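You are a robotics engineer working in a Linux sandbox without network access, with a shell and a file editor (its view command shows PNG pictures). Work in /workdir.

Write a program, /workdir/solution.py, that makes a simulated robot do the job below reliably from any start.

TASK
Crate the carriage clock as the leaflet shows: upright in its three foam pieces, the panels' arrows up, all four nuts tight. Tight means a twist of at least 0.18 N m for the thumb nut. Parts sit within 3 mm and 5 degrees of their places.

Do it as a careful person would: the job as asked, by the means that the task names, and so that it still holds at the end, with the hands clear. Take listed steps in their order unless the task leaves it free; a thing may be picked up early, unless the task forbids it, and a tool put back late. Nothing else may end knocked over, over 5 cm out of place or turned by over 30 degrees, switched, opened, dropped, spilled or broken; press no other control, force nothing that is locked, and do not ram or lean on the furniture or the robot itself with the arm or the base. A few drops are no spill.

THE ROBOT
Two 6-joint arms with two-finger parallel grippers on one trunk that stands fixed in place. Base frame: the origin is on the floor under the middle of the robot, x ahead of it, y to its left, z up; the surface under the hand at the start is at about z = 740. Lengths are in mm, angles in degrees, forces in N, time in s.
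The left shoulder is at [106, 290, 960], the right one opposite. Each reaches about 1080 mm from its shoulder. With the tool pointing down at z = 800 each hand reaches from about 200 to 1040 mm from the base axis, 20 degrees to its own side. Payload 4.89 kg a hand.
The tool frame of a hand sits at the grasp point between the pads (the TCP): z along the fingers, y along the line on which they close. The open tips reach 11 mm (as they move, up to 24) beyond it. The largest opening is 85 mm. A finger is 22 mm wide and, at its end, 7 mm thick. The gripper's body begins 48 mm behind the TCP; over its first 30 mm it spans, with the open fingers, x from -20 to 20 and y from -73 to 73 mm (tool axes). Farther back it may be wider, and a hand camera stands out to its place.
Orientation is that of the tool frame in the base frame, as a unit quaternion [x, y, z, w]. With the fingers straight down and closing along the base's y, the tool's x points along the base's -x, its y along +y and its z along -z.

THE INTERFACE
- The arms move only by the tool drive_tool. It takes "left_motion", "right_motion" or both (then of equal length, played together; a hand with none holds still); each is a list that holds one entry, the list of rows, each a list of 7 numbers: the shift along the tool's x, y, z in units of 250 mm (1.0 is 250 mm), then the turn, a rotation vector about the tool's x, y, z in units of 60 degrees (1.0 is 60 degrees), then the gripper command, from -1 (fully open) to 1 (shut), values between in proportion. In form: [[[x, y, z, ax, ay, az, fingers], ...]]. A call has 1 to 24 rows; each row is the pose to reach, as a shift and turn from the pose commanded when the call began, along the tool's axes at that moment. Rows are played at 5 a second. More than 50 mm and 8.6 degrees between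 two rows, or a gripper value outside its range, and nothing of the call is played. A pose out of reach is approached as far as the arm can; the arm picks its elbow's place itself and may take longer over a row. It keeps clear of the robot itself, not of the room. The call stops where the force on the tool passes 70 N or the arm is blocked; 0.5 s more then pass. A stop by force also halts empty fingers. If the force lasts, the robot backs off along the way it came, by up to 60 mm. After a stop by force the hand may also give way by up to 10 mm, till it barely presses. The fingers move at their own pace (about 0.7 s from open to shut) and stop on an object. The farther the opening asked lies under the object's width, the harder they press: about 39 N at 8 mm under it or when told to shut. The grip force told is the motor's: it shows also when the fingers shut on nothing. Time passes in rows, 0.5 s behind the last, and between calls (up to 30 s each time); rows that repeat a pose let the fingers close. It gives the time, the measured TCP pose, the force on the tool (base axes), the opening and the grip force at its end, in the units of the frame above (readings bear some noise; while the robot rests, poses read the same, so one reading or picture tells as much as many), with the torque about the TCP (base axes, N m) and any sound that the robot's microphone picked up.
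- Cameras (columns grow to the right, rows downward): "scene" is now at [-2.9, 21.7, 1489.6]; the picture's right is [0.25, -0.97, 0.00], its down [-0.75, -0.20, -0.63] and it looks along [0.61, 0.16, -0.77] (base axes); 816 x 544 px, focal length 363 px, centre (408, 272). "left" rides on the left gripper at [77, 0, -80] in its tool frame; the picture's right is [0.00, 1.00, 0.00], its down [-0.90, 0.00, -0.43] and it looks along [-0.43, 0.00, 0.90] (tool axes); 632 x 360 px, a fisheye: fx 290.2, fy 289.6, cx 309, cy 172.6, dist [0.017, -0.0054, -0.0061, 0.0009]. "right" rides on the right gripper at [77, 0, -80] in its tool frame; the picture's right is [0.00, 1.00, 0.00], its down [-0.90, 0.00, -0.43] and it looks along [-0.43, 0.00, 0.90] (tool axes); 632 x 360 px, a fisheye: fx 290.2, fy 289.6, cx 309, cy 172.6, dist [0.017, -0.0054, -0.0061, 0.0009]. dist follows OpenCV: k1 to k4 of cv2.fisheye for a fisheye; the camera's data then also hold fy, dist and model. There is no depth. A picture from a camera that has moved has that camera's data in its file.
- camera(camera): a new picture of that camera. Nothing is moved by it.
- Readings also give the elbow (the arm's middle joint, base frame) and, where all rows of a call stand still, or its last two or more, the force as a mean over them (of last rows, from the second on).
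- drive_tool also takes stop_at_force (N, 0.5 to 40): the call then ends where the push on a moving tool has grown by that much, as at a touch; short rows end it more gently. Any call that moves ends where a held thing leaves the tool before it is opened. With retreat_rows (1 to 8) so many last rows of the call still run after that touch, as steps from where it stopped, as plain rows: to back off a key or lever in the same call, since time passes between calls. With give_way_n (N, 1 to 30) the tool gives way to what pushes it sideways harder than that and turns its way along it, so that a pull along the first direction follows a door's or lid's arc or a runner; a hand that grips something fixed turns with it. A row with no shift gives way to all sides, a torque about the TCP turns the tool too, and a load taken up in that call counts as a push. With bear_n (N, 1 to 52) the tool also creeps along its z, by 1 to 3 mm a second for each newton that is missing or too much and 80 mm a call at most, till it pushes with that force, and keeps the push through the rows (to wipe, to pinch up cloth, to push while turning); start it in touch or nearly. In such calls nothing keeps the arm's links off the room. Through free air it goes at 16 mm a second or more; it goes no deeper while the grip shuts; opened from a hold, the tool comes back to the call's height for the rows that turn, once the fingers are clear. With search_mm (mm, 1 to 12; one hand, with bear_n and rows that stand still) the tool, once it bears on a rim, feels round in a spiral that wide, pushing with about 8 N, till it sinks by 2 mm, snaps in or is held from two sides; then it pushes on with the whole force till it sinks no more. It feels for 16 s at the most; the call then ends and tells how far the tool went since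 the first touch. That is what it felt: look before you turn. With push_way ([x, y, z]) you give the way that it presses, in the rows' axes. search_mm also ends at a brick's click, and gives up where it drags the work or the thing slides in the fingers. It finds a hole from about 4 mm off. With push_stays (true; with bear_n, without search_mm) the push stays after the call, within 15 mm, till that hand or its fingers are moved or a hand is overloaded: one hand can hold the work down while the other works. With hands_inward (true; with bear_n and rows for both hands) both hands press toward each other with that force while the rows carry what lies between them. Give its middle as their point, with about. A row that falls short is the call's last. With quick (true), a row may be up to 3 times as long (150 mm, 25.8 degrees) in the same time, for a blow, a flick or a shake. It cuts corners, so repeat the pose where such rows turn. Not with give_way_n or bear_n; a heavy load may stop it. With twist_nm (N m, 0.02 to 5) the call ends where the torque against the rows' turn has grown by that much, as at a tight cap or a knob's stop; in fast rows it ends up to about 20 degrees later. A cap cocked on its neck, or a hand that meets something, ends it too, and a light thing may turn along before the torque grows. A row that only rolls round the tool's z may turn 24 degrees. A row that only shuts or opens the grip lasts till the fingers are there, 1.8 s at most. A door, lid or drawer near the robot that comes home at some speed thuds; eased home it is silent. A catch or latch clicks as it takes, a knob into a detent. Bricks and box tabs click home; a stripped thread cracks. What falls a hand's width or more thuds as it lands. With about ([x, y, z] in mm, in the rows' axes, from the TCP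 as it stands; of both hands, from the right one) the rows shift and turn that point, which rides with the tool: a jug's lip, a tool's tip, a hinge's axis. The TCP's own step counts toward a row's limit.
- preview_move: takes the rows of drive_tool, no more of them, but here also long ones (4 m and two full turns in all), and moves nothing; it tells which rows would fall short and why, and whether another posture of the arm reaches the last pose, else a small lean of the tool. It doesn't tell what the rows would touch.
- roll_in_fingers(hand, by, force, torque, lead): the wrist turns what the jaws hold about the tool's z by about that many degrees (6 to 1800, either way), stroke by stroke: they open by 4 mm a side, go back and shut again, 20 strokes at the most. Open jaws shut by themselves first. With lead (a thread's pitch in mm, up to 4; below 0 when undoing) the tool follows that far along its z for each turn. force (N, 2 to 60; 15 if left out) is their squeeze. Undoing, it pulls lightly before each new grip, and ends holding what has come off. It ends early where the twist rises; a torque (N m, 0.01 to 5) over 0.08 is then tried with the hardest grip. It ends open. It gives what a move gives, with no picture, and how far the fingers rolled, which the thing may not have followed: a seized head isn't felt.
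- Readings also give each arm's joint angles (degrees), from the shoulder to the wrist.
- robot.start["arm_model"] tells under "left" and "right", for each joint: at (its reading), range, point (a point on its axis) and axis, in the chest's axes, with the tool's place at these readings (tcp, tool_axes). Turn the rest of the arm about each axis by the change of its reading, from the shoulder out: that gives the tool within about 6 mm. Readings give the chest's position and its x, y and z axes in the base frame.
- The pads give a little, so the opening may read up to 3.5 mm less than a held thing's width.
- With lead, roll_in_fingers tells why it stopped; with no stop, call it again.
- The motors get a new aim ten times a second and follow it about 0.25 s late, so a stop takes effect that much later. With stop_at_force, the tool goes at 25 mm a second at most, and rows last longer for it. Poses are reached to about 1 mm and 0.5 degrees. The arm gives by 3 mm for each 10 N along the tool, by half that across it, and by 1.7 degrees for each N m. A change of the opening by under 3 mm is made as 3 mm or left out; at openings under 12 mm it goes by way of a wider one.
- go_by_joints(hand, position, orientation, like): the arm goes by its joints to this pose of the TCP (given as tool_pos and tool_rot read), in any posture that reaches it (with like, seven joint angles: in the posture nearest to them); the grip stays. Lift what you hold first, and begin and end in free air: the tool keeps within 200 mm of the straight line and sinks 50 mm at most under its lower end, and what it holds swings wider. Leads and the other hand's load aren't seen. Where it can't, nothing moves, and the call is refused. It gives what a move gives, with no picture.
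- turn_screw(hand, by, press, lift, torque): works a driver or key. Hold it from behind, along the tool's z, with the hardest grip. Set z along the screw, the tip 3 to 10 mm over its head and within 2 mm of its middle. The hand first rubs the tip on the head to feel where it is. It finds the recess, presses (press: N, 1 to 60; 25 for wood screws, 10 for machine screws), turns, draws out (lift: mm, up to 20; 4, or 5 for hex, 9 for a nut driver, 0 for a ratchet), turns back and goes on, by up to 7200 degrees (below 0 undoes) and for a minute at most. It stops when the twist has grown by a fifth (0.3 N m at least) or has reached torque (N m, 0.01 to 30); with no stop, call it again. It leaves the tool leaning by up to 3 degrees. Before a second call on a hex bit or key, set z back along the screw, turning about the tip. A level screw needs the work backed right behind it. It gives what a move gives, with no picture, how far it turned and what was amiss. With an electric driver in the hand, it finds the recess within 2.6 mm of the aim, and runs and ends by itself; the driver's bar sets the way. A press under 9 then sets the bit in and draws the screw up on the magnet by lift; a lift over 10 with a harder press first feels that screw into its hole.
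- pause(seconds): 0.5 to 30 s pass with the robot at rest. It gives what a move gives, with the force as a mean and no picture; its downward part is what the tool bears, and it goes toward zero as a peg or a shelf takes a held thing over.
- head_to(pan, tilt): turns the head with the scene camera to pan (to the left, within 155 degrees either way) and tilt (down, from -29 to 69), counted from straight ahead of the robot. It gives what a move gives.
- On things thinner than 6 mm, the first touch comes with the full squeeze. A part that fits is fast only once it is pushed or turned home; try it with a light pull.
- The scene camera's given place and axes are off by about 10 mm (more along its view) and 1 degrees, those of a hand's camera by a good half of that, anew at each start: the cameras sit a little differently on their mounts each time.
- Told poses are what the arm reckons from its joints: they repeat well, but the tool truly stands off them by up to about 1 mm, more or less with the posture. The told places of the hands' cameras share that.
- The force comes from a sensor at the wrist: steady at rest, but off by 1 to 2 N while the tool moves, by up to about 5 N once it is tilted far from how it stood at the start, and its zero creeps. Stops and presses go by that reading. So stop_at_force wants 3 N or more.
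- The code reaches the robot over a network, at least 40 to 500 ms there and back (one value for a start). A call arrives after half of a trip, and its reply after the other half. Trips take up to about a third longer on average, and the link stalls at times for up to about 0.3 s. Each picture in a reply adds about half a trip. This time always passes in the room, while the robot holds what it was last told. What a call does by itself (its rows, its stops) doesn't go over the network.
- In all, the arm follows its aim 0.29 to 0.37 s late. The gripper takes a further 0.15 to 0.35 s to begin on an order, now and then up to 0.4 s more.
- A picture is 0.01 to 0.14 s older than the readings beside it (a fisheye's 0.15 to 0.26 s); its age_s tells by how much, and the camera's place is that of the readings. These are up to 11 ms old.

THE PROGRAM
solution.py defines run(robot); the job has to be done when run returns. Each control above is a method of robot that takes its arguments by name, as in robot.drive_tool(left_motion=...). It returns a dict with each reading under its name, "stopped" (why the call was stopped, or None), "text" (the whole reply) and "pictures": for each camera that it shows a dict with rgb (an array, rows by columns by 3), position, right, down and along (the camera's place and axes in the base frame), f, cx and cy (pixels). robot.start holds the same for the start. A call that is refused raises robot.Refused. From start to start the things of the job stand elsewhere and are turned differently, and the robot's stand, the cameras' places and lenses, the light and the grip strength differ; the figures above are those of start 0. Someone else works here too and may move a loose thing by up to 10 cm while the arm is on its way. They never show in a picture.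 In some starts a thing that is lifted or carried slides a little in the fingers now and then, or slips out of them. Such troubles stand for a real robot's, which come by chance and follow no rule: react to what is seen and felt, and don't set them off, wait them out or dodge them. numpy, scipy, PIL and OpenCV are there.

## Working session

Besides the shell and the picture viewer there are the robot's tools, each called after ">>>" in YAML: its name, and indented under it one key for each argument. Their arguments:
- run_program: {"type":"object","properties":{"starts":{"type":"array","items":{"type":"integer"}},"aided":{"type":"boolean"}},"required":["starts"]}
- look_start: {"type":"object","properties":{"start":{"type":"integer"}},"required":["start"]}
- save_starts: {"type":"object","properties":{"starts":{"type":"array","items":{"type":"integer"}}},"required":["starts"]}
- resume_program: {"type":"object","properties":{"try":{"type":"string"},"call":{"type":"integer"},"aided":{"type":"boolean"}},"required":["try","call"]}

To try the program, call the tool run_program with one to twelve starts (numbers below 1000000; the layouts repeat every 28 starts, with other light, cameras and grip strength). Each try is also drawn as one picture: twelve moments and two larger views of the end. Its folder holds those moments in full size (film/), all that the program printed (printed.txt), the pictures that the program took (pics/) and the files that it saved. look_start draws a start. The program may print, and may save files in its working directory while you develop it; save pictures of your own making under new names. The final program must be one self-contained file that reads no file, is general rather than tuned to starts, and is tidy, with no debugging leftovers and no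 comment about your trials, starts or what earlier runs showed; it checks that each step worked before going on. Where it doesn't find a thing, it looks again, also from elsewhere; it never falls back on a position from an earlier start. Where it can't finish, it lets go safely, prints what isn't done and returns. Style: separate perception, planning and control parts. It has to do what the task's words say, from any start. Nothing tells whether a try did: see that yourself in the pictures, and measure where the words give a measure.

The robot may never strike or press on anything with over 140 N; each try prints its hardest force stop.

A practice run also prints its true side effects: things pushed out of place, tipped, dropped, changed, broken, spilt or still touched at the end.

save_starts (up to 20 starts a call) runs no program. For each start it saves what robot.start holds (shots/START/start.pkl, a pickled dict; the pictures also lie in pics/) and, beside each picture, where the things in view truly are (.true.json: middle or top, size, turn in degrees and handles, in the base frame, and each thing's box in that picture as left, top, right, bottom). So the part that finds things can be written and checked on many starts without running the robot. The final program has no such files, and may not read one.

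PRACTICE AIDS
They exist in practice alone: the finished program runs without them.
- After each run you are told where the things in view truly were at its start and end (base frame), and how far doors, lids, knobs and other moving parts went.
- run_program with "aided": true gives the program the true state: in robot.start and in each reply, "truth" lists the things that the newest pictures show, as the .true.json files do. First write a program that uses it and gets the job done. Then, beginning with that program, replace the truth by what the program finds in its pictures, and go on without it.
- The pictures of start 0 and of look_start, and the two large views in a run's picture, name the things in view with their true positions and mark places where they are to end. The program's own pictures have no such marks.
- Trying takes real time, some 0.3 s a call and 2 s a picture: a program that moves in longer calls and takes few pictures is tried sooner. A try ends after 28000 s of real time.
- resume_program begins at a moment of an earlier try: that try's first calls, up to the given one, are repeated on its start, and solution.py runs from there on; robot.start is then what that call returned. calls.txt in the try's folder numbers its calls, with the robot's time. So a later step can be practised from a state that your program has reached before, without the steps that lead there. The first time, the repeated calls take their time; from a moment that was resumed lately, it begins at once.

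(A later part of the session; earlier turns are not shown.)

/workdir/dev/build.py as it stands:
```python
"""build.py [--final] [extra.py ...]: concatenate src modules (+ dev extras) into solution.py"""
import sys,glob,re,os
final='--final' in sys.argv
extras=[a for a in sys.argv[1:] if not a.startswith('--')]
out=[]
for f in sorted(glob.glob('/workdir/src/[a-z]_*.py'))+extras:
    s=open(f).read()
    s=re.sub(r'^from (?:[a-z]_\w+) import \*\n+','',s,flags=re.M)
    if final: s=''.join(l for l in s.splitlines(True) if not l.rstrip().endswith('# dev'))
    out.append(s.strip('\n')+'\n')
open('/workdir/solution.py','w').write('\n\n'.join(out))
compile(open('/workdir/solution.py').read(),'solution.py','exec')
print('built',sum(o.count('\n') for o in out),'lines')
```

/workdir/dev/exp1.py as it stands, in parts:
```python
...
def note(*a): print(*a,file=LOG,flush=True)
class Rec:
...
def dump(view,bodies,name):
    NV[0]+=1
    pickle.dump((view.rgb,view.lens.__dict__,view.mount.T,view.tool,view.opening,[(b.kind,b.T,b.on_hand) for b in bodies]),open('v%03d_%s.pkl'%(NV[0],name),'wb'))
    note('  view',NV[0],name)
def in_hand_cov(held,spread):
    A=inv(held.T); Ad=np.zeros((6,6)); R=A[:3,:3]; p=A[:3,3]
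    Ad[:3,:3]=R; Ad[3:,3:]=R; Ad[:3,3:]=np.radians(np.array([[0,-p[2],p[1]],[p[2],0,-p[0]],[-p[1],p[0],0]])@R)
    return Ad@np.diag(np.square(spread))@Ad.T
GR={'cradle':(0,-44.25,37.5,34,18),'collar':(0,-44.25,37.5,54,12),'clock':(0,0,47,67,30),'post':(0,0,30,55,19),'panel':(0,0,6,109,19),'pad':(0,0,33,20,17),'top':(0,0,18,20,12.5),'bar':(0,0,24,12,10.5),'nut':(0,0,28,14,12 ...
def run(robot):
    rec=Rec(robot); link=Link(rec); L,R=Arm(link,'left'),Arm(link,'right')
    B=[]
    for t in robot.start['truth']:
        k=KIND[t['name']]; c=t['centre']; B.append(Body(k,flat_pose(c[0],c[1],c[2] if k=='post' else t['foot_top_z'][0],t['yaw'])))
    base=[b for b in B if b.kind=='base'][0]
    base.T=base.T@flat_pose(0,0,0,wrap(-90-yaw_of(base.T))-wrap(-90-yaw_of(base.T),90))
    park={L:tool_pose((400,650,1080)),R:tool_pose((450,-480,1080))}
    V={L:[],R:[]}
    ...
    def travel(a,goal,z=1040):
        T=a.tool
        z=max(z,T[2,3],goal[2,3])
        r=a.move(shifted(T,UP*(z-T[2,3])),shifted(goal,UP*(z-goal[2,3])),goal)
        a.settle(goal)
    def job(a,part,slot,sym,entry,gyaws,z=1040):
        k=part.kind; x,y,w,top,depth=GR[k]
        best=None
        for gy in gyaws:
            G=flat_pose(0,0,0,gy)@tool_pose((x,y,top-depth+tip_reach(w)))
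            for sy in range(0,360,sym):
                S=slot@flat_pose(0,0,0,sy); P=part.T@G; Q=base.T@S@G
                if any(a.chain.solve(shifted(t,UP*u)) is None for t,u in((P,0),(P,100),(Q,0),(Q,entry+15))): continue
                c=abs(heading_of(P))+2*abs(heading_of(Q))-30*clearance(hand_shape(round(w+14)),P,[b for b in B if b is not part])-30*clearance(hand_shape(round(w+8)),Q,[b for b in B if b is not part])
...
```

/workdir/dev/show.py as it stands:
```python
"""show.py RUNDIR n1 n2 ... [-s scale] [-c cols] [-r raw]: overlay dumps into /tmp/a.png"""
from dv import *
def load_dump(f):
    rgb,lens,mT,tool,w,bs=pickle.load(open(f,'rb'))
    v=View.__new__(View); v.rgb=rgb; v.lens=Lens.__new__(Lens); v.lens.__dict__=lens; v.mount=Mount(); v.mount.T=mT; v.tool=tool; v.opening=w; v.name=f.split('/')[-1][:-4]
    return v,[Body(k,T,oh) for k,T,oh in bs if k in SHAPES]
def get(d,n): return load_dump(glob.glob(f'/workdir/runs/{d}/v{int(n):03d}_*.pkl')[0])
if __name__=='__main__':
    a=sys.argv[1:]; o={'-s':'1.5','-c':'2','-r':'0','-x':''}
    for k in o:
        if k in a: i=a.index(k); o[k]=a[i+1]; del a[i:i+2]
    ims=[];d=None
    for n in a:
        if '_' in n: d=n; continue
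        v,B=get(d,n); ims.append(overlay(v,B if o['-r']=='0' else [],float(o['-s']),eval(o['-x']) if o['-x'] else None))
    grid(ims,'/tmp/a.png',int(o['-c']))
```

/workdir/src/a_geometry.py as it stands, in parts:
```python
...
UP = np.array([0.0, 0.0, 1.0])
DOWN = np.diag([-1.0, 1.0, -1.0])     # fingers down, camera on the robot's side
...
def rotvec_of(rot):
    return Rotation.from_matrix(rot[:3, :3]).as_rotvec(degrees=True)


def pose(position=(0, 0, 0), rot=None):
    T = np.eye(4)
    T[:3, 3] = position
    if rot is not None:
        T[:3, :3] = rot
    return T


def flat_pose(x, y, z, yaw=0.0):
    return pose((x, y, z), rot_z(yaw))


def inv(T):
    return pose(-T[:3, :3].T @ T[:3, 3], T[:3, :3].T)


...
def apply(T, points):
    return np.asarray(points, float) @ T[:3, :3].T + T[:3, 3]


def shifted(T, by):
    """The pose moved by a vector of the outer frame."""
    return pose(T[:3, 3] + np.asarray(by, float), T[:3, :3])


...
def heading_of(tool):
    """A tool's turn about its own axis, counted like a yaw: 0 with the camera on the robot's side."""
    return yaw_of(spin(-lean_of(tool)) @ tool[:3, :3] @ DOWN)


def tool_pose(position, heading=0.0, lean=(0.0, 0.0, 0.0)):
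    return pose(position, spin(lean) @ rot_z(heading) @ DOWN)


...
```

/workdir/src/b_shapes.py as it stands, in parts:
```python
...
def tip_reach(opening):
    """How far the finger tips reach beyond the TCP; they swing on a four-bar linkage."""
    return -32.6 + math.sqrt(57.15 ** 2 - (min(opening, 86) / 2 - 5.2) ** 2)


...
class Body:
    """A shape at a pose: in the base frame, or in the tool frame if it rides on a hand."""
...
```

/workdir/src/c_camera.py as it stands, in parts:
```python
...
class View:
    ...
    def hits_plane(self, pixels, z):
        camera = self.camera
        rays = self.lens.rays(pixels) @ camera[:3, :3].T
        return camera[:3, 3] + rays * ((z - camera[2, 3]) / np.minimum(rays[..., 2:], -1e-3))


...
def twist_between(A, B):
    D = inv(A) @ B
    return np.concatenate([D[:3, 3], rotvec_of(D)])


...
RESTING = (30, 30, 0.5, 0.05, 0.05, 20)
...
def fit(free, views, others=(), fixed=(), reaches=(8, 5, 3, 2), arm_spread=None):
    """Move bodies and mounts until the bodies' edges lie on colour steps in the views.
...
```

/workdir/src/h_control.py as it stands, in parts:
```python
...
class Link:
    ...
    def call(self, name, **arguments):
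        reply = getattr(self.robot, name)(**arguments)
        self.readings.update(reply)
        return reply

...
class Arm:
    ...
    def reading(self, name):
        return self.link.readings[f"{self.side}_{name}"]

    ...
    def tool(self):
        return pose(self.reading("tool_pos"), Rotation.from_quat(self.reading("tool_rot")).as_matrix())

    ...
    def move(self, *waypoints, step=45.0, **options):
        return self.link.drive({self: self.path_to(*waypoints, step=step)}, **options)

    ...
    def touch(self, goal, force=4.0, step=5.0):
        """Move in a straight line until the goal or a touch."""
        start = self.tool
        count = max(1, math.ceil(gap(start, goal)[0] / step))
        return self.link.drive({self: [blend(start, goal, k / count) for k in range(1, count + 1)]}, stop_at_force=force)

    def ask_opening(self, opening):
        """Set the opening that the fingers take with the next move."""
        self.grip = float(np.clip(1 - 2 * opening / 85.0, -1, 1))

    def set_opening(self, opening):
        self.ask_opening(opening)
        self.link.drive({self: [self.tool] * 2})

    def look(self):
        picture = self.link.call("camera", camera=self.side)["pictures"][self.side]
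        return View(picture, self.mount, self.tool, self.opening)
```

View /tmp/a.png

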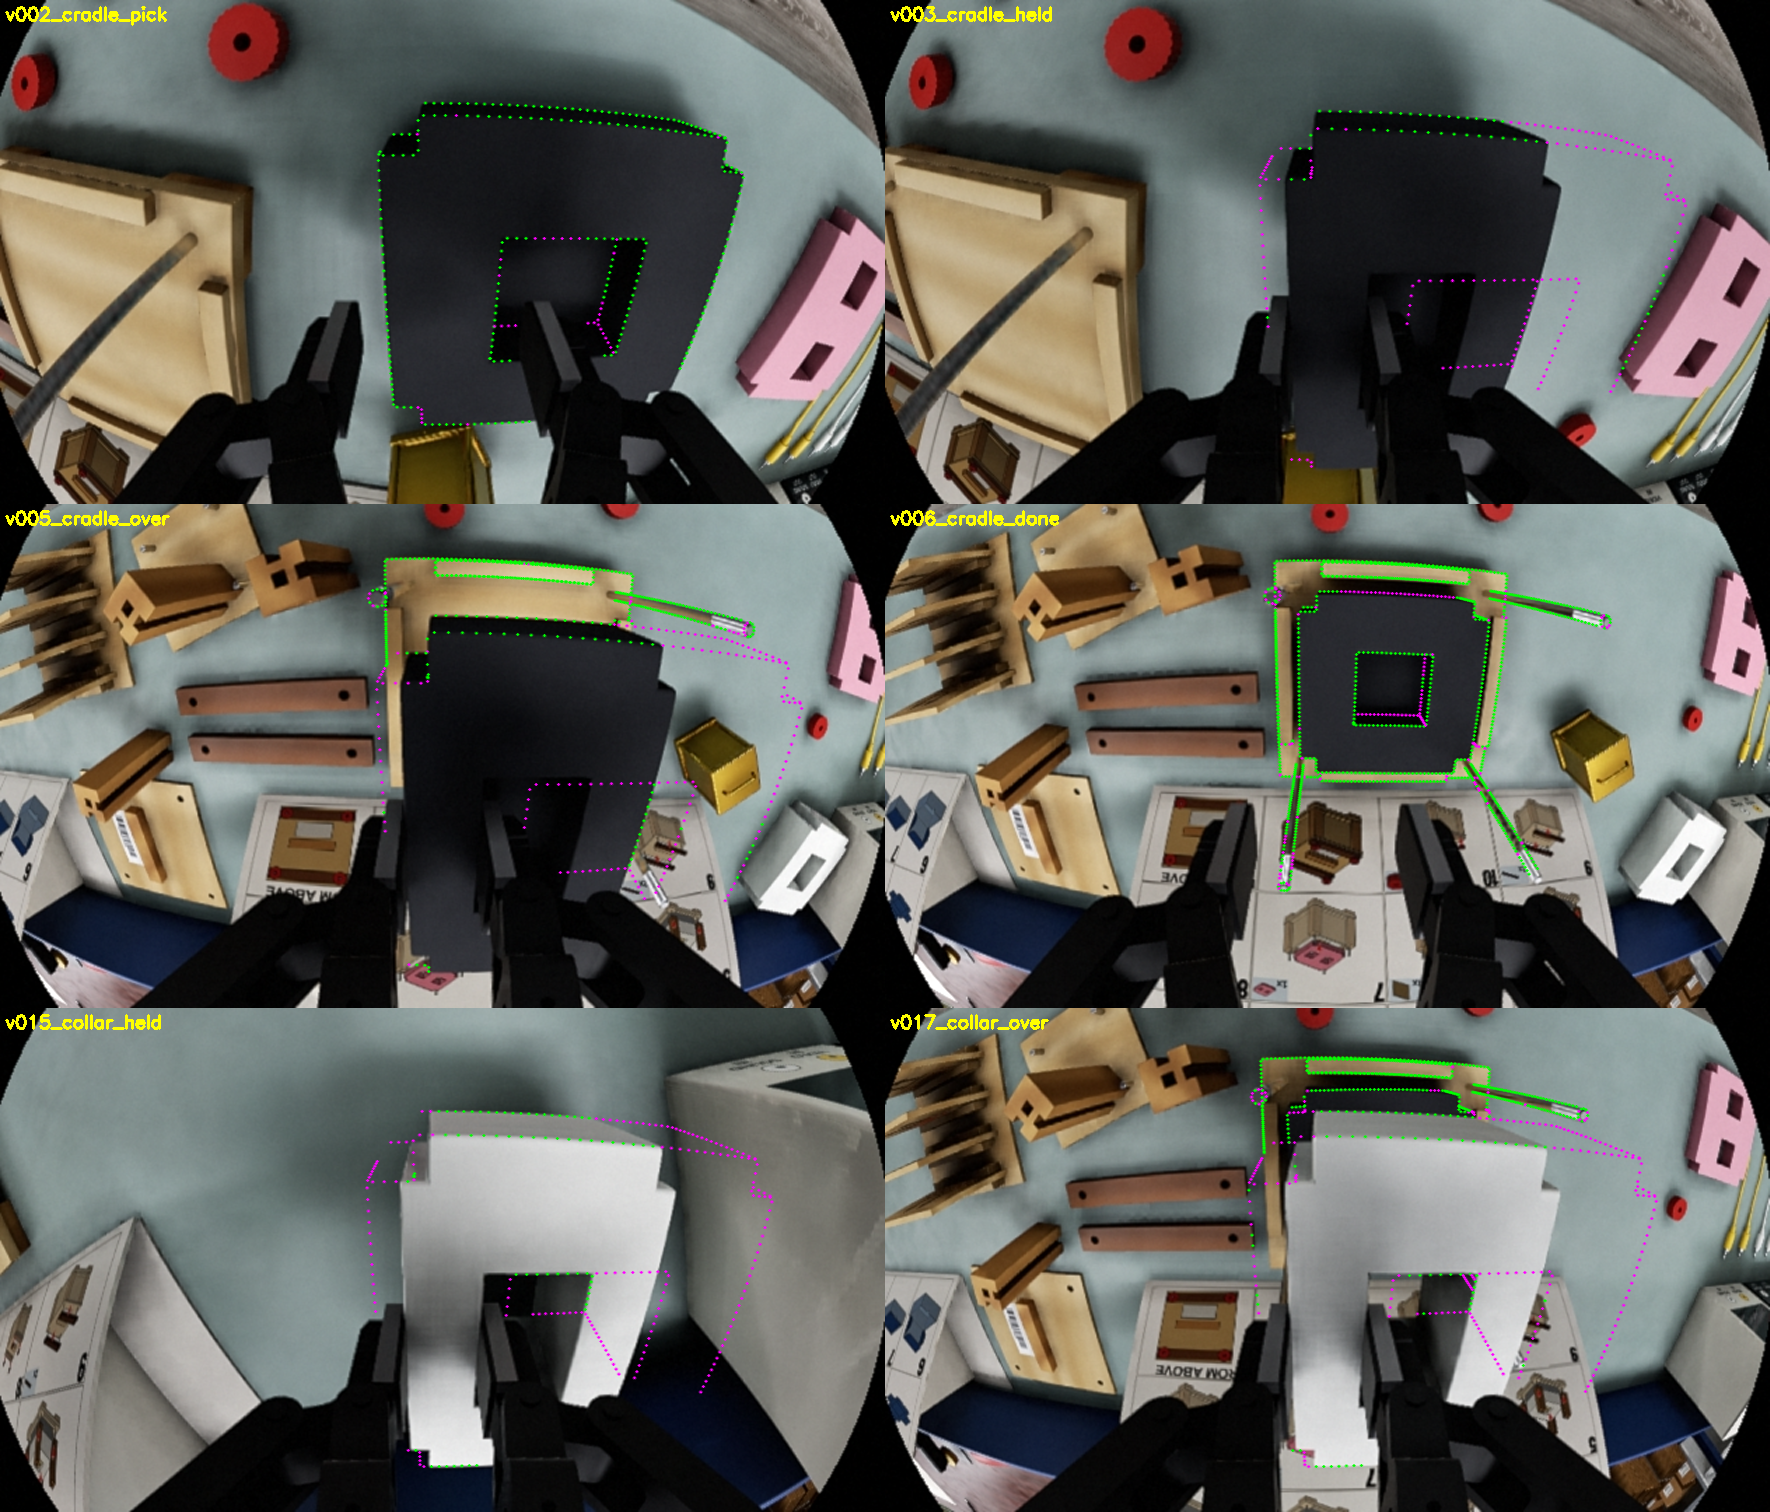

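```bash
cd /workdir; grep -v '^   #' runs/006_start12/log.txt | grep -v -e '^left_' -e '^right_' -e '^chest' -e '^head' | cut -c1-125 | awk '/view/{printf "v%s ",$2; next}{print}' | sed -n 24,112p
```

```text
v14   part [-0.   -2.63  0.06  0.   -0.01  0.37] 0.86
v15   part [-0.28 -0.01  0.42  0.    0.01  0.02] 0.81
v16   held [-0.62 -0.3   2.78  0.49  0.15 -0.03] 0.24
v17   held [ 0.75  0.02 -3.84 -0.22 -0.26  0.02] 0.22 base [ 0.01  0.07  0.24  0.06 -0.    0.13] 0.74
v18   held [-0.37 -0.72  1.76  0.29  0.14 -0.1 ] 0.21 base [-0.2  -0.15  0.27  0.01  0.02 -0.07] 0.69
  above seat [-0.3   0.5  -1.23] None
v19   result [-1.57  1.53 -0.38  0.11  0.55  0.14] 0.9
== post right call 129 -461.230718121673 90 0 4.320373571707119 -0.04250284616948617
v20   part [-0.1   0.86 -0.06 -0.    0.   -0.33] 0.72
v21   part [-0.25  0.24 -0.13 -0.01  0.01 -0.13] 0.76
v22   held [-0.58 -0.02 -0.52  0.19  0.61 -0.16] 0.84
v23   held [ 0.25  0.03 -0.26 -0.09 -0.14 -0.11] 0.85 base [ 0.06  0.03 -0.15 -0.06 -0.03 -0.07] 0.69
v24   held [ 0.08  0.04 -0.08  0.01 -0.05 -0.09] 0.87 base [-0.3  -0.22 -0.25 -0.02 -0.01  0.13] 0.68
  above seat [ 0.54  0.96 80.4 ] stopped in row 14 (right hand): the force on the tool changed by as much as was asked; the c
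v25 , -13.6, 0.0, 111.1, 97.4, 89.7, -53.2]
right joints allow a turn about the tool's z of: [130.0, -210.0]
  above seat [ 0.54  0.16 -0.3 ] None
v26   result [ 0.38 -1.68 -0.23 -1.11  0.52 -0.36] 0.81
== post right call 165 -482.52493542186437 0 0 3.8383301906686236 -0.18115763891027284
v27   part [ 0.43  0.53  0.04  0.    0.   -0.29] 0.85
v28   part [ 0.44  0.06  0.16  0.01  0.01 -0.04] 0.86
v29   held [ 0.31 -0.05  0.9   0.45  0.37 -0.15] 0.88
v30   held [-0.46  0.03  0.59  0.06  0.13 -0.34] 0.84 base [-0.69 -0.47  0.34  0.01 -0.01  0.03] 0.66
v31   held [ 0.22  0.02 -0.36 -0.03 -0.06 -0.09] 0.86 base [ 0.21  0.01 -0.04  0.02 -0.   -0.1 ] 0.69
  above seat [-0.01 -0.29 -0.71] stopped in row 4 (right hand): the force on the tool changed by as much as was asked; the co
v32   result [ 1.31  0.99 -1.11  0.37  0.12  0.28] 0.75
== post right call 201 -506.1327249897141 270 0 3.7997815379677653 -0.3536199419046658
v33   part [-0.14 -0.3   0.03  0.01  0.02  0.68] 0.83
v34   part [ 0.34 -0.37 -0.08  0.02  0.    0.01] 0.83
v35   held [ 0.23 -0.37 -0.49 -0.35  0.35 -0.04] 0.83
v36   held [-0.07  0.01  0.05  0.01  0.07  0.16] 0.8 base [-0.23 -1.1  -0.33 -0.14 -0.02 -0.1 ] 0.73
v37   held [-0.25  0.01  0.3   0.05  0.05  0.05] 0.83 base [ 0.05  0.25 -0.02 -0.04  0.04 -0.15] 0.7
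  above seat [ 0.48  0.48 32.36] stopped in row 10 (right hand): the force on the tool changed by as much as was asked; the c
v38 an force: [-0.29, -0.42, 5.36]
right joints allow a turn about the tool's z of: [150.0, -190.0]
the right tool went since the first touch: [0.5, -0.1, -7.8]
stopped in row 2 (right hand): it sank and bears again, or is held from two sides; the commanded pose is now the measured one
  above seat [ 1.48  0.08 23.16] stopped in row 3 (right hand): the force on the tool changed by as much as was asked; the co
v39   result [ 0.05  2.59  1.58  0.24 -0.2   2.49] 0.46
== post right call 238 -339.84885166229765 180 0 108.35920488453114 -0.40962578652456766
v40   part [-0.23  0.77  0.1   0.03 -0.01 -0.12] 0.86
v41   part [-0.17 -0.26  0.21  0.02 -0.01 -0.2 ] 0.87
v42   held [ 0.23 -0.22  0.29 -0.03  0.06  0.28] 0.9
v43   held [-0.22 -0.08  0.35 -0.06  0.12  0.16] 0.84 base [-0.32 -0.76 -0.14 -0.06 -0.01 -0.48] 0.69
v44   held [-0.02 -0.04  0.   -0.02 -0.01  0.01] 0.84 base [-0.09 -0.64 -0.19 -0.03 -0.02 -0.16] 0.67
  above seat [-0.05 -0.28 32.87] stopped in row 9 (right hand): the force on the tool changed by as much as was asked; the co
v45 force: [-0.13, 0.93, 5.16]
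right joints allow a turn about the tool's z of: [140.0, -200.0]
the right tool went since the first touch: [0.5, 0.9, -7.6]
stopped in row 2 (right hand): it sank and bears again, or is held from two sides; the commanded pose is now the measured one
  above seat [ 1.05  1.12 23.37] stopped in row 3 (right hand): the force on the tool changed by as much as was asked; the co
v46   result [ 1.94  0.17 -0.45  0.57  0.2   4.89] 0.42
== panel right call 277 -159.72789283234601 0 180 -88.32210640892885 89.6726677569721
v47   part [-0.52  0.19 -0.04 -0.15  0.01  0.29] 0.75
v48   part [ 0.51 -0.14 -0.03  0.29 -0.02 -0.3 ] 0.69
v49   held [ 0.12 -0.28  0.74  0.04  0.31  0.08] 0.7
  posts [array([ 68.37,   2.15, 109.54]), array([-70.  ,   0.45, 111.71])] [4.9, -0.8]
v50   held [-0.07 -0.    1.71 -0.01  0.86 -0.15] 0.65 base [ 0.41 -1.03  0.03  0.02  0.12 -0.58] 0.65
  posts [array([ 69.77,   1.6 , 109.35]), array([-68.37,  -0.32, 111.83])] [5.6, -0.8]
v51   held [-0.33 -0.11  1.35  0.01 -0.28  0.01] 0.75 base [ 0.03  0.6  -0.04  0.05  0.16 -0.02] 0.69
  posts [array([ 69.74,   1.68, 109.14]), array([-68.68,  -0.01, 112.05])] [5.3, -2.6]
  posts [array([ 69.74,   1.68, 109.14]), array([-68.68,  -0.01, 112.05])] [5.3, -2.6]
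  above seat [-0.12 -0.47 29.45] stopped in row 17 (right hand): the force on the tool changed by as much as was asked; the c
v52 mean force: [-0.45, 0.9, 5.0]
right joints allow a turn about the tool's z of: [230.0, -110.0]
the right tool went since the first touch: [0.4, -0.5, -8.1]
stopped in row 2 (right hand): it sank and bears again, or is held from two sides; the commanded pose is now the measured one
  above seat [-0.02 -1.07 17.25] stopped in row 3 (right hand): the force on the tool changed by as much as was asked; the co
v53   result [ 1.44 -1.22  1.86  0.19  0.41  0.09] 0.74
== panel right call 315 -363.966324073074 0 0 -88.16737796750277 -0.9722203574924393
v54   part [-0.52  0.07 -0.02 -0.05  0.02 -0.16] 0.74
v55   part [ 0.13 -0.03  0.02  0.24  0.01  0.08] 0.65
v56   held [-0.32 -0.27  0.48  0.04  0.41  0.07] 0.74
  posts [array([ 68.88,   4.06, 108.63]), array([-70.23,   0.02, 108.19])] [1.1, 0.6]
v57   held [-0.63 -0.14  1.53  0.01 -0.74 -0.1 ] 0.76 base [-0.06 -0.43 -0.18  0.03 -0.04  0.59] 0.66
  posts [array([-68.47,  -0.14, 108.5 ]), array([ 70.72,   2.47, 108.82])] [-0.0, 1.4]
v58   held [-0.08 -0.11  1.03  0.01  1.52  0.16] 0.75 base [ 0.38 -0.52  0.19  0.02 -0.01 -0.45] 0.66
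  posts [array([-68.1 ,  -0.25, 108.43]), array([ 70.04,   3.07, 108.64])] [0.4, 1.6]
  posts [array([-68.1 ,  -0.25, 108.43]), array([ 70.04,   3.07, 108.64])] [0.4, 1.6]
  above seat [ 0.14  0.4  -1.67] None
v59   result [-0.13 -0.57  1.02  0.1  -0.18 -0.25] 0.47
== panel right call 351 -343.7751030519589 0 0 -88.2052030787699 -0.7359889926660763
v60   part [-0.8   0.2   0.04 -0.18 -0.02  0.19] 0.79
v61   part [ 0.42 -0.1  -0.08  0.39 -0.04 -0.53] 0.7
v62   held [-0.91 -0.07  0.35  0.01 -1.53 -0.26] 0.73
  posts [array([-66.67,  -0.55, 109.23]), array([ 74.77,  -7.52, 112.81])] [-0.2, -1.3]
v63   held [-0.19 -0.19  2.07  0.01 -0.46  0.16] 0.65 base [ 0.79 -1.07  0.21 -0.09 -0.01 -0.24] 0.65
  posts [array([-65.63,   0.8 , 108.92]), array([ 75.96, -10.9 , 112.71])] [0.5, 0.5]
v64   held [ 0.97 -0.36  2.3   0.06 -1.16  0.72] 0.62 base [ 0.16  2.66 -0.03  0.03  0.    0.54] 0.57
```

```bash
cd /workdir
python - <<'E'
s=open('/workdir/dev/exp1.py').read()
head=s[:s.index('def run(robot):')]
open('/workdir/dev/head.py','w').write(head)
setup=s[s.index('def run(robot):'):s.index('    def job(')]
open('/workdir/dev/exp2.py','w').write(head+setup+'''
    def of(k): return [b for b in B if b.kind==k]
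    travel(R,park[R])
    a=L
    def raw(d,n=1):
        Rm=a.tool[:3,:3]; v=Rm.T@np.array(d,float)/250
        rec.drive_tool_=None
        link.call('drive_tool',left_motion=[[[float(x) for x in v*k/n]+[0,0,0,a.grip] for k in range(1,n+1)]])
        return a.tool[:3,3]
    a.move(tool_pose((600,250,980)))
    P0=a.tool[:3,3].copy(); c=np.zeros(3); out=[]
    seq=[(0,0,0)]*2+[(.25,0,0)]*12+[(-.25,0,0)]*12+[(0,.25,0)]*10+[(0,0,.25)]*10+[(0,0,10),(0,0,-10)]*4+[(0,0,0)]*2
    for d in seq:
        c+=d; p=raw(d)-P0; out.append((c.copy(),p.copy(),a.reading('joint angles')))
        note('cmd',c,'got',p,'err',p-c,rotvec_of(a.tool[:3,:3]@DOWN),a.reading('joint angles'))
    for k in ('cradle','collar'):
        part=of(k)[0]; x,y,w,top,depth=GR[k]
        Gs=[flat_pose(0,0,0,gy)@tool_pose((x,y,top-depth+tip_reach(w))) for gy in (0,90,180,270)]
        G=min(Gs,key=lambda G:abs(heading_of(part.T@G)))
        a.ask_opening(50); travel(a,shifted(part.T@G,UP*40))
        for op in (36,34.5,32):
            v=a.look(); T0=part.T.copy(); fit({part:RESTING},[v],others=B); note('part',twist_between(T0,part.T),part.support)
            a.move(shifted(part.T@G,UP*25)); a.move(part.T@G,step=10)
            a.set_opening(op); a.move(shifted(a.tool,UP*25),step=8)
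            link.call('pause',seconds=2)
            held=Body(k,inv(a.tool)@shifted(part.T,UP*25),True); dump(a.look(),[held],k+'_%g'%op)
            a.move(shifted(part.T@G,UP*0.5),step=8); a.set_opening(50); a.move(shifted(a.tool,UP*40))
        v=a.look(); T0=part.T.copy(); fit({part:RESTING},[v],others=B); note('part',twist_between(T0,part.T),part.support)
        G=pose((0,0,G[2,3]),G[:3,:3])
        a.ask_opening(15); a.move(shifted(part.T@G,UP*25)); a.set_opening(15); a.touch(part.T@G)
        for op in (22,26,30,34,38,41): a.set_opening(op)
        a.move(shifted(a.tool,UP*25),step=8)
        held=Body(k,inv(a.tool)@shifted(part.T,UP*25),True); dump(a.look(),[held],k+'_in')
        a.move(shifted(part.T@G,UP*0.5),step=8); a.set_opening(15); a.move(shifted(a.tool,UP*40))
    # nut
    a.ask_opening(44); travel(a,tool_pose((base.T[0,3]-100,base.T[1,3]+60,1000)))
    v=a.look(); r=v.rgb.astype(float); m=((r[...,0]>2.2*r[...,1])&(r[...,0]>70)).astype(np.uint8)
    n,lab,st,cen=cv2.connectedComponentsWithStats(m)
    P=[v.hits_plane(cen[i],752) for i in range(1,n) if st[i,4]>200]; P=[p for p in P if p[0]<base.T[0,3]-90]
    note(P); p=min(P,key=lambda p:np.linalg.norm(p[:2]-a.tool[:2,3]))
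    nut=Body('nut',flat_pose(p[0],p[1],740)); G=tool_pose((0,0,2+tip_reach(28)))
    for up in (60,25):
        travel(a,shifted(nut.T@G,UP*up),900); v=a.look(); fit({nut:(5,5,.3,.05,.05,.05)},[v],others=B,reaches=(12,8,4,2)); dump(v,[nut],'nut'); note(nut.T[:3,3],nut.support)
    a.move(shifted(nut.T@G,UP*25)); a.touch(nut.T@G); a.touch(shifted(nut.T@G,UP*-6),3,1); a.move(nut.T@G)
    a.set_opening(0); a.move(shifted(a.tool,UP*30),step=12)
    held=Body('nut',inv(G),True); S=flat_pose(-68,-68,172)
    aim=lambda: pose(apply(base.T,S[:3,3])-DOWN@held.T[:3,3],DOWN)
    travel(a,shifted(aim(),UP*25),1000)
    for up in (4,4):
        v=a.look(); fit({held:in_hand_cov(held,(2,.4,2,.5,2,.1)),base:(2,2,.5,.1,.1,1)},[v],others=B); dump(v,[held,base],'nut_over'); note(held.T[:3,3],held.support)
        a.move(shifted(aim(),UP*up))
    note('aim',aim()[:3,3])
    a.touch(shifted(aim(),UP*-12),3,1); dump(a.look(),[held,base],'nut_touch')
    for by,lead in ((360,1),(360,1),(720,1.5),(720,1.5),(1440,2),(1800,2)):
        r=link.call('roll_in_fingers',hand='left',by=by,lead=lead,torque=0.25)
        note([l for l in r['text'].split('\\n') if not l.startswith(('left_','right','chest','head'))])
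        a.grip=-1; v=a.look(); nut.T=base.T@flat_pose(-68,-68,0); nut.T[2,3]=a.tool[2,3]-tip_reach(28)-2
        fit({nut:(1,1,6,.1,.1,.1)},[v],others=B,reaches=(14,10,6,3,2)); dump(v,[nut,base],'nut_roll'); note('nut z',nut.T[2,3]-740,nut.support)
'''.replace("        rec.drive_tool_=None\n",""))
E
dev/py dev/build.py dev/exp2.py
```

```text
built 933 lines
```

>>> run_program:
  starts: [9]
  aided: true

```text
start 9: the program ran to its end; ended at 315 s after 213 calls; force stops 0; side effects: none; picture: runs/007_start9/film.png
truly, at the start (base frame, mm): crate base middle [575.0, 95.0, 826.0], turned -90.0 degrees; foam cradle middle [499.0, 301.0, 757.0], turned -168.0 degrees; foam collar middle [772.0, 497.0, 767.0], turned 70.0 degrees; foam pad middle [495.0, 519.0, 750.0], turned 176.0 degrees; carriage clock middle [633.0, 288.0, 778.0], turned 122.0 degrees; corner post middle [639.0, -220.0, 795.0], turned -9.0 degrees; side panel middle [450.0, -319.0, 800.0], turned -85.0 degrees; corner post middle [404.0, -51.0, 795.0], turned 153.0 degrees; side panel middle [489.0, -316.0, 800.0], turned -85.0 degrees; corner post middle [503.0, -121.0, 803.0], turned -50.0 degrees; side panel middle [529.0, -313.0, 800.0], turned -85.0 degrees; corner post middle [500.0, -29.0, 795.0], turned 106.0 degrees; side panel middle [569.0, -310.0, 800.0], turned -85.0 degrees; crate top middle [761.0, -280.0, 750.0], turned -3.0 degrees; clamp bar middle [591.0, -93.0, 746.0], turned -88.0 degrees; clamp bar middle [638.0, -90.0, 746.0], turned -90.0 degrees
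truly, at the end (base frame, mm): crate base middle [575.0, 95.0, 826.0], turned -90.0 degrees; foam cradle middle [500.0, 298.0, 757.0], turned -171.0 degrees; foam collar middle [773.0, 497.0, 767.0], turned 69.0 degrees; foam pad middle [495.0, 519.0, 750.0], turned 176.0 degrees; carriage clock middle [633.0, 288.0, 778.0], turned 122.0 degrees; corner post middle [639.0, -220.0, 795.0], turned -9.0 degrees; side panel middle [450.0, -319.0, 800.0], turned -85.0 degrees; corner post middle [404.0, -51.0, 795.0], turned 153.0 degrees; side panel middle [489.0, -316.0, 800.0], turned -85.0 degrees; corner post middle [503.0, -121.0, 803.0], turned -50.0 degrees; side panel middle [529.0, -313.0, 800.0], turned -85.0 degrees; corner post middle [500.0, -29.0, 795.0], turned 106.0 degrees; side panel middle [569.0, -310.0, 800.0], turned -85.0 degrees; crate top middle [761.0, -280.0, 750.0], turned -3.0 degrees; clamp bar middle [591.0, -93.0, 746.0], turned -88.0 degrees; clamp bar middle [638.0, -90.0, 746.0], turned -90.0 degrees
```

```bash
cd /workdir; L=runs/007_start9/log.txt; grep '^cmd' $L | sed 's/got \[[^]]*\]//' | cut -c1-135; grep -v '^cmd' $L | sed -n '62,400p' | sed 's/drive l//; s/ t [0-9.]* / /' | cut -c1-150 | grep -v -e ' w 50' -e 'w 49' | head -75
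```

```text
cmd [0. 0. 0.]  err [-0.1 -0.2  0.1] [-0.23  0.    0.23] [3.7, 12.0, 0.0, 101.0, 113.0, 89.8, 3.9]
cmd [0. 0. 0.]  err [-0.1 -0.1  0.1] [-0.23  0.    0.23] [3.7, 12.0, 0.0, 101.0, 113.0, 89.8, 3.9]
cmd [0.25 0.   0.  ]  err [-0.35 -0.1   0.1 ] [-0.23  0.    0.23] [3.7, 12.0, 0.0, 101.0, 113.0, 89.8, 3.9]
cmd [0.5 0.  0. ]  err [0.5 0.  0. ] [-0.23  0.    0.23] [3.7, 12.1, 0.0, 100.9, 113.0, 89.8, 3.9]
cmd [0.75 0.   0.  ]  err [0.25 0.   0.1 ] [-0.23  0.    0.23] [3.7, 12.1, 0.0, 100.9, 113.0, 89.8, 3.9]
cmd [1. 0. 0.]  err [0.  0.  0.1] [-0.23  0.    0.23] [3.7, 12.1, 0.0, 100.9, 113.0, 89.8, 3.9]
cmd [1.25 0.   0.  ]  err [-0.25  0.    0.1 ] [-0.23  0.    0.23] [3.7, 12.1, 0.0, 100.9, 113.0, 89.8, 3.9]
cmd [1.5 0.  0. ]  err [-0.5  0.   0.1] [-0.23  0.    0.23] [3.7, 12.1, 0.0, 100.9, 113.0, 89.8, 3.9]
cmd [1.75 0.   0.  ]  err [0.05 0.   0.  ] [-0.23  0.    0.23] [3.7, 12.3, 0.0, 100.7, 113.0, 89.8, 3.9]
cmd [2. 0. 0.]  err [-0.2  0.   0.1] [-0.23  0.    0.23] [3.7, 12.3, 0.0, 100.7, 113.0, 89.8, 3.9]
cmd [2.25 0.   0.  ]  err [-0.45  0.    0.1 ] [-0.23  0.    0.23] [3.7, 12.3, 0.0, 100.7, 113.0, 89.8, 3.9]
cmd [2.5 0.  0. ]  err [-0.7  0.   0.1] [-0.23  0.    0.23] [3.7, 12.3, 0.0, 100.7, 113.0, 89.8, 3.9]
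cmd [2.75 0.   0.  ]  err [-0.95  0.    0.1 ] [-0.23  0.    0.23] [3.7, 12.3, 0.0, 100.7, 113.0, 89.8, 3.9]
cmd [3. 0. 0.]  err [0.  0.5 0. ] [-0.23  0.    0.23] [3.6, 12.4, 0.0, 100.6, 112.9, 89.8, 3.8]
cmd [2.75 0.   0.  ]  err [0.25 0.4  0.1 ] [-0.23  0.    0.23] [3.7, 12.4, 0.0, 100.6, 112.9, 89.8, 3.8]
cmd [2.5 0.  0. ]  err [-0.6  0.   0.1] [-0.23  0.    0.23] [3.7, 12.3, 0.0, 100.7, 113.0, 89.8, 3.9]
cmd [2.25 0.   0.  ]  err [-0.35  0.1   0.1 ] [-0.23  0.    0.23] [3.7, 12.3, 0.0, 100.7, 113.0, 89.8, 3.9]
cmd [2. 0. 0.]  err [-0.1  0.   0.1] [-0.23  0.    0.23] [3.7, 12.3, 0.0, 100.7, 113.0, 89.8, 3.9]
cmd [1.75 0.   0.  ]  err [0.15 0.   0.1 ] [-0.23  0.    0.23] [3.7, 12.3, 0.0, 100.7, 113.0, 89.8, 3.9]
cmd [1.5 0.  0. ]  err [0.4 0.  0.1] [-0.23  0.    0.23] [3.7, 12.3, 0.0, 100.7, 113.0, 89.8, 3.9]
cmd [1.25 0.   0.  ]  err [-0.35  0.    0.1 ] [-0.23  0.    0.23] [3.7, 12.1, 0.0, 100.9, 113.0, 89.8, 3.9]
cmd [1. 0. 0.]  err [-0.1  0.   0. ] [-0.23  0.    0.23] [3.7, 12.1, 0.0, 100.9, 113.0, 89.8, 3.9]
cmd [0.75 0.   0.  ]  err [0.15 0.   0.  ] [-0.23  0.    0.23] [3.7, 12.1, 0.0, 100.9, 113.0, 89.8, 3.9]
cmd [0.5 0.  0. ]  err [0.4 0.  0. ] [-0.23  0.    0.23] [3.7, 12.1, 0.0, 100.9, 113.0, 89.8, 3.9]
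cmd [0.25 0.   0.  ]  err [0.65 0.   0.  ] [-0.23  0.    0.23] [3.7, 12.1, 0.0, 100.9, 113.0, 89.8, 3.9]
cmd [0. 0. 0.]  err [-0.2 -0.2  0. ] [-0.23  0.    0.23] [3.7, 12.0, 0.0, 101.0, 113.0, 89.8, 3.9]
cmd [0.   0.25 0.  ]  err [-0.2  -0.45 -0.1 ] [-0.23  0.    0.23] [3.7, 12.0, 0.0, 101.0, 113.0, 89.8, 3.9]
cmd [0.  0.5 0. ]  err [-0.2 -0.7 -0.1] [-0.23  0.    0.23] [3.7, 12.0, 0.0, 101.0, 113.0, 89.8, 3.9]
cmd [0.   0.75 0.  ]  err [-0.2  -0.05  0.2 ] [-0.23  0.    0.23] [3.6, 12.0, 0.0, 101.1, 113.0, 89.8, 3.8]
cmd [0. 1. 0.]  err [-0.2 -0.3  0.1] [-0.23  0.    0.23] [3.6, 12.0, 0.0, 101.1, 113.0, 89.8, 3.8]
cmd [0.   1.25 0.  ]  err [-0.2  -0.55  0.1 ] [-0.23  0.    0.23] [3.6, 12.0, 0.0, 101.1, 113.0, 89.8, 3.8]
cmd [0.  1.5 0. ]  err [-0.2 -0.8  0.1] [-0.23  0.    0.23] [3.6, 12.0, 0.0, 101.1, 113.0, 89.8, 3.8]
cmd [0.   1.75 0.  ]  err [-0.2  -1.05  0.1 ] [-0.23  0.    0.23] [3.6, 12.0, 0.0, 101.1, 113.0, 89.8, 3.8]
cmd [0. 2. 0.]  err [ 0.2 -0.3  0.2] [-0.23  0.    0.23] [3.5, 12.0, 0.0, 101.0, 113.0, 89.8, 3.7]
cmd [0.   2.25 0.  ]  err [ 0.2  -0.55  0.3 ] [-0.23  0.    0.23] [3.5, 12.0, 0.0, 101.0, 113.0, 89.8, 3.7]
cmd [0.  2.5 0. ]  err [ 0.2 -0.9  0.2] [-0.23  0.    0.23] [3.5, 12.0, 0.0, 101.0, 113.0, 89.8, 3.7]
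cmd [0.   2.5  0.25]  err [ 0.2  -0.8  -0.05] [-0.23  0.    0.23] [3.5, 12.0, 0.0, 101.0, 113.0, 89.8, 3.7]
cmd [0.  2.5 0.5]  err [ 0.2 -0.9 -0.3] [-0.23  0.    0.23] [3.5, 12.0, 0.0, 101.0, 113.0, 89.8, 3.7]
cmd [0.   2.5  0.75]  err [ 0.2  -0.8  -0.55] [-0.23  0.    0.23] [3.5, 12.0, 0.0, 101.0, 113.0, 89.8, 3.7]
cmd [0.  2.5 1. ]  err [ 0.2 -0.8 -0.8] [-0.23  0.    0.23] [3.5, 12.0, 0.0, 101.0, 113.0, 89.8, 3.7]
cmd [0.   2.5  1.25]  err [ 0.3  -0.1  -0.25] [-0.23  0.    0.23] [3.5, 11.9, 0.0, 101.0, 112.9, 89.8, 3.7]
cmd [0.  2.5 1.5]  err [ 0.3 -0.3 -0.7] [-0.23  0.    0.23] [3.5, 11.9, 0.0, 101.0, 112.9, 89.8, 3.7]
cmd [0.   2.5  1.75]  err [ 0.3  -0.3  -0.95] [-0.23  0.    0.23] [3.5, 11.9, 0.0, 101.0, 112.9, 89.8, 3.7]
cmd [0.  2.5 2. ]  err [ 0.3 -0.3 -0.2] [-0.23  0.    0.23] [3.5, 11.9, 0.0, 100.9, 112.8, 89.8, 3.7]
cmd [0.   2.5  2.25]  err [ 0.3  -0.3  -0.75] [-0.23  0.    0.23] [3.5, 11.9, 0.0, 100.9, 112.8, 89.8, 3.7]
cmd [0.  2.5 2.5]  err [ 0.3 -0.3 -0.9] [-0.23  0.    0.23] [3.5, 11.9, 0.0, 100.9, 112.8, 89.8, 3.7]
cmd [ 0.   2.5 12.5]  err [-0.1 -0.3 -0.3] [-0.23  0.    0.23] [3.5, 11.3, 0.0, 100.0, 111.3, 89.8, 3.7]
cmd [0.  2.5 2.5]  err [ 0.  -0.3 -0.3] [-0.23  0.    0.23] [3.5, 11.8, 0.0, 100.9, 112.7, 89.8, 3.7]
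cmd [ 0.   2.5 12.5]  err [ 0.1 -0.4 -1.1] [-0.23  0.    0.23] [3.5, 11.4, 0.0, 100.0, 111.4, 89.8, 3.7]
cmd [0.  2.5 2.5]  err [ 0.4 -0.3 -0.7] [-0.23  0.    0.23] [3.5, 11.9, 0.0, 100.9, 112.8, 89.8, 3.7]
cmd [ 0.   2.5 12.5]  err [ 0.3 -0.2 -0.6] [-0.23  0.    0.23] [3.5, 11.4, 0.0, 100.0, 111.3, 89.8, 3.7]
cmd [0.  2.5 2.5]  err [ 0.3 -0.3 -0.4] [-0.23  0.    0.23] [3.5, 11.9, 0.0, 100.9, 112.8, 89.8, 3.7]
cmd [ 0.   2.5 12.5]  err [ 0.  -0.5 -0.7] [-0.23  0.    0.23] [3.5, 11.3, 0.0, 100.0, 111.3, 89.8, 3.7]
cmd [0.  2.5 2.5]  err [ 0.1 -0.4 -0.3] [-0.23  0.    0.23] [3.5, 11.9, 0.0, 100.9, 112.8, 89.8, 3.7]
cmd [0.  2.5 2.5]  err [ 0.  -0.4 -0.5] [-0.23  0.    0.23] [3.5, 11.9, 0.0, 100.9, 112.8, 89.8, 3.7]
cmd [0.  2.5 2.5]  err [ 0.  -0.4 -0.5] [-0.23  0.    0.23] [3.5, 11.9, 0.0, 100.9, 112.8, 89.8, 3.7]
   #66   1 [599.8, 252.3, 982.3] F [0.1, -0.3, 0.2] M [0.05, 0.02, 0.0] w 85.2 0.1  
   #67   1 [599.5, 252.1, 992.0] F [0.6, 0.0, -0.4] M [-0.04, 0.07, 0.0] w 85.2 0.0  
   #68   1 [599.6, 252.2, 982.4] F [0.2, 0.5, 0.3] M [-0.09, 0.03, 0.01] w 85.2 0.2  
   #69   1 [599.5, 252.2, 982.2] F [0.4, 0.5, 0.3] M [-0.09, 0.06, 0.0] w 85.2 0.1  
   #70   1 [599.5, 252.2, 982.2] F [0.2, 0.6, 0.5] M [-0.12, 0.03, 0.0] w 85.2 0.0  
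part [-0.56  2.03  1.17 -0.01 -0.03 -0.07] 0.7531711668714762
   #78   2 [508.7, 257.2, 778.7] F [0.8, 0.1, 0.1] M [-0.04, 0.09, 0.01] w 36.4 0.7 stopped in row 2 (left hand): the held thing left the tool; the co
   #79   7 [509.0, 257.2, 803.2] F [0.2, 0.4, -0.4] M [-0.07, 0.01, -0.03] w 36.4 1.2  
   #80 pause r {'seconds': 2} 0 [449.5, -480.5, 1079.9] F [0.4, -0.1, 0.2] M [-0.01, 0.06, -0.02] w 85.2 0.1  
  view 1 cradle_36
   #82   6 [507.9, 257.1, 779.9] F [0.1, -0.1, 0.1] M [-0.02, -0.01, 0.0] w 36.4 1.1  
part [ 0.02  0.65  0.15 -0.   -0.03 -0.12] 0.7998706735576929
   #88   2 [508.4, 257.1, 779.5] F [0.1, 0.5, 0.4] M [-0.04, 0.04, 0.0] w 34.8 2.3  
   #89   7 [508.5, 257.0, 804.0] F [0.5, 0.3, -0.7] M [-0.06, 0.07, -0.02] w 34.8 0.8  
   #90 pause r {'seconds': 2} 0 [449.5, -480.5, 1079.9] F [-0.1, 0.5, 0.5] M [-0.07, -0.01, -0.01] w 85.2 0.0  
  view 2 cradle_34.5
   #92   7 [508.4, 256.9, 780.0] F [0.5, 0.4, -0.2] M [-0.09, 0.03, 0.0] w 34.8 0.8  
part [ 0.44 -0.1   0.16 -0.   -0.03 -0.03] 0.7681475170295133
   #98   2 [507.9, 256.8, 778.8] F [0.7, -0.3, 0.1] M [0.03, 0.09, 0.0] w 36.4 0.9 stopped in row 2 (left hand): the held thing left the tool; the com
   #99   7 [508.0, 256.7, 803.6] F [0.7, -0.1, -0.1] M [-0.01, 0.1, -0.04] w 22.4 0.0 stopped in row 7 (left hand): the held thing left the tool; the 
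   #100 pause r {'seconds': 2} 0 [449.5, -480.5, 1079.9] F [0.1, 0.2, 0.3] M [-0.04, 0.02, -0.02] w 85.2 0.1  
  view 3 cradle_32
   #102   6 [507.4, 256.3, 784.4] F [-4.0, -0.5, 15.5] M [0.17, 0.06, -0.01] w 32.0 2.0  
part [-0.74  2.64 -0.36  0.   -0.03 -1.47] 0.7830400208663354
   #106   4 [499.9, 297.5, 804.5] F [0.7, -0.3, -0.3] M [0.03, 0.1, -0.01] w 15.6 0.1  
   #107   2 [499.9, 297.4, 804.5] F [0.9, -0.6, -0.2] M [0.06, 0.13, -0.02] w 15.6 0.0  
   #108  {'stop_at_force': 4.0} 6 [500.2, 297.6, 778.9] F [0.1, -0.1, 0.2] M [-0.01, 0.01, 0.0] w 15.6 0.0  
   #109   2 [500.1, 297.6, 779.0] F [0.0, -0.1, 0.2] M [-0.01, -0.01, -0.01] w 22.4 0.1  
   #110   2 [500.1, 297.6, 779.1] F [-0.1, -0.2, 0.7] M [0.01, -0.02, -0.01] w 25.6 0.2  
   #111   2 [500.1, 297.6, 779.1] F [0.0, -0.2, 0.4] M [0.0, -0.01, 0.0] w 29.2 0.1  
   #112   2 [500.1, 297.6, 778.8] F [0.0, 0.0, 2.3] M [0.01, -0.03, -0.02] w 34.8 0.0  
   #113   2 [500.1, 297.6, 778.7] F [0.2, -0.1, 0.1] M [-0.01, 0.01, 0.0] w 38.7 0.1  
   #114   2 [500.1, 297.5, 778.7] F [0.1, -0.2, 0.2] M [0.0, 0.0, 0.0] w 40.8 0.1  
   #115   7 [500.7, 297.7, 803.1] F [0.7, 0.2, -0.2] M [-0.06, 0.1, -0.01] w 40.8 0.1  
  view 4 cradle_in
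   #117   6 [500.0, 297.1, 780.0] F [1.0, -0.2, -0.4] M [0.01, 0.14, -0.02] w 40.8 0.1  
   #118   2 [500.0, 297.1, 779.9] F [1.0, 0.0, -0.4] M [-0.03, 0.15, 0.0] w 14.8 0.2  
   #119   4 [500.1, 298.2, 820.1] F [0.7, 0.6, -0.5] M [-0.1, 0.08, 0.0] w 14.8 0.2  
part [-1.32 -0.79  0.57  0.03 -0.01 -0.4 ] 0.8509586716591946
   #128   2 [757.1, 455.5, 805.2] F [0.6, 0.3, 0.7] M [-0.06, 0.07, -0.02] w 36.0 0.6  
   #129   7 [756.6, 455.2, 830.2] F [0.8, 0.2, -1.1] M [-0.07, 0.12, -0.01] w 36.0 1.0  
   #130 pause r {'seconds': 2} 0 [449.5, -480.5, 1079.9] F [-0.1, -0.1, 0.2] M [0.0, -0.02, -0.01] w 85.2 0.1  
  view 5 collar_36
   #132   7 [756.9, 455.1, 806.1] F [0.6, -0.4, -0.1] M [0.01, 0.06, -0.01] w 36.0 1.0  
part [-0.27 -0.46  0.09  0.01 -0.01 -0.32] 0.8459308626115554
   #138   2 [757.0, 455.7, 806.7] F [0.6, -0.5, 0.8] M [0.03, 0.06, 0.01] w 34.8 2.5  
   #139   7 [756.8, 455.4, 831.1] F [0.2, 0.0, -0.8] M [-0.04, 0.0, -0.01] w 34.5 1.3  
   #140 pause r {'seconds': 2} 0 [449.5, -480.5, 1079.9] F [-0.1, 0.1, 0.4] M [-0.02, -0.02, -0.02] w 85.2 0.2  
  view 6 collar_34.5
   #142   7 [757.4, 455.6, 806.7] F [0.5, -0.4, 0.8] M [0.01, 0.06, -0.01] w 34.5 0.8  
part [ 0.41 -0.44  0.11 -0.    0.    0.13] 0.854097065815303
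   #148   2 [757.7, 455.3, 805.8] F [0.8, 0.4, 0.1] M [-0.09, 0.1, 0.03] w 34.8 8.9 stopped in row 2 (left hand): the held thing left the tool; the co
   #149   7 [757.5, 455.3, 830.8] F [1.0, 0.0, -1.0] M [-0.01, 0.13, -0.03] w 32.0 3.2  
   #150 pause r {'seconds': 2} 0 [449.5, -480.5, 1079.9] F [0.1, 0.2, 0.0] M [-0.04, 0.01, -0.02] w 85.2 0.1  
  view 7 collar_32
   #152   7 [757.6, 455.1, 806.1] F [1.0, 0.0, 0.4] M [-0.04, 0.16, 0.01] w 32.0 3.7  
part [-0.3   0.04  0.1   0.01 -0.01  0.04] 0.8486019783337024
   #156   5 [772.5, 496.7, 830.3] F [0.7, -0.3, -0.2] M [0.03, 0.08, -0.02] w 14.8 0.0  
   #157   2 [772.5, 496.6, 830.3] F [0.6, -0.4, -0.2] M [0.02, 0.06, -0.01] w 14.8 0.0  
   #158  {'stop_at_force': 4.0} 5 [773.3, 496.8, 806.5] F [0.4, 0.0, 0.4] M [-0.03, 0.03, -0.01] w 14.8 0.0  
   #159   2 [773.5, 496.8, 806.4] F [0.3, 0.0, 0.3] M [-0.03, 0.01, -0.01] w 21.6 0.0  
   #160   2 [773.5, 496.9, 806.4] F [0.4, 0.1, 0.4] M [-0.03, 0.02, 0.0] w 25.2 0.1  
   #161   2 [773.5, 496.9, 806.3] F [0.1, 0.0, 0.1] M [-0.02, -0.01, -0.01] w 30.0 0.1  
   #162   2 [773.5, 496.9, 806.3] F [0.2, -0.2, 0.1] M [0.0, -0.01, -0.01] w 34.5 0.1  
   #163   2 [773.6, 496.9, 806.1] F [0.2, 0.0, 0.1] M [-0.03, -0.01, -0.01] w 38.4 0.1  
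   #164   2 [773.6, 496.9, 806.0] F [0.3, 0.0, 0.1] M [-0.04, 0.01, 0.0] w 40.8 0.1  
   #165   7 [773.1, 496.7, 831.2] F [0.3, -0.2, -0.8] M [0.0, 0.03, -0.02] w 40.8 0.1  
  view 8 collar_in
   #167   7 [773.6, 497.0, 806.4] F [0.0, -0.1, -0.3] M [-0.02, 0.0, 0.01] w 40.8 0.1  
   #168   2 [773.6, 497.0, 806.3] F [-0.1, -0.1, -0.1] M [-0.01, -0.03, 0.01] w 14.8 0.1  
   #169   4 [773.6, 496.6, 846.6] F [0.3, 0.0, -0.6] M [-0.02, 0.03, 0.01] w 14.8 0.0  
   #170   13 [662.7, 370.6, 1039.9] F [0.2, 0.4, -0.1] M [-0.07, 0.02, -0.04] w 43.6 0.1  
   #171   13 [475.0, 154.7, 1000.7] F [0.6, 0.1, -0.3] M [-0.06, 0.06, -0.01] w 43.6 0.0  
   #172   1 [474.2, 155.7, 999.5] F [0.4, -0.1, -0.4] M [0.0, 0.02, 0.02] w 43.6 0.1  
   #173   1 [474.3, 155.3, 1000.7] F [0.3, -0.1, -0.1] M [0.0, 0.02, 0.0] w 43.6 0.1  
```

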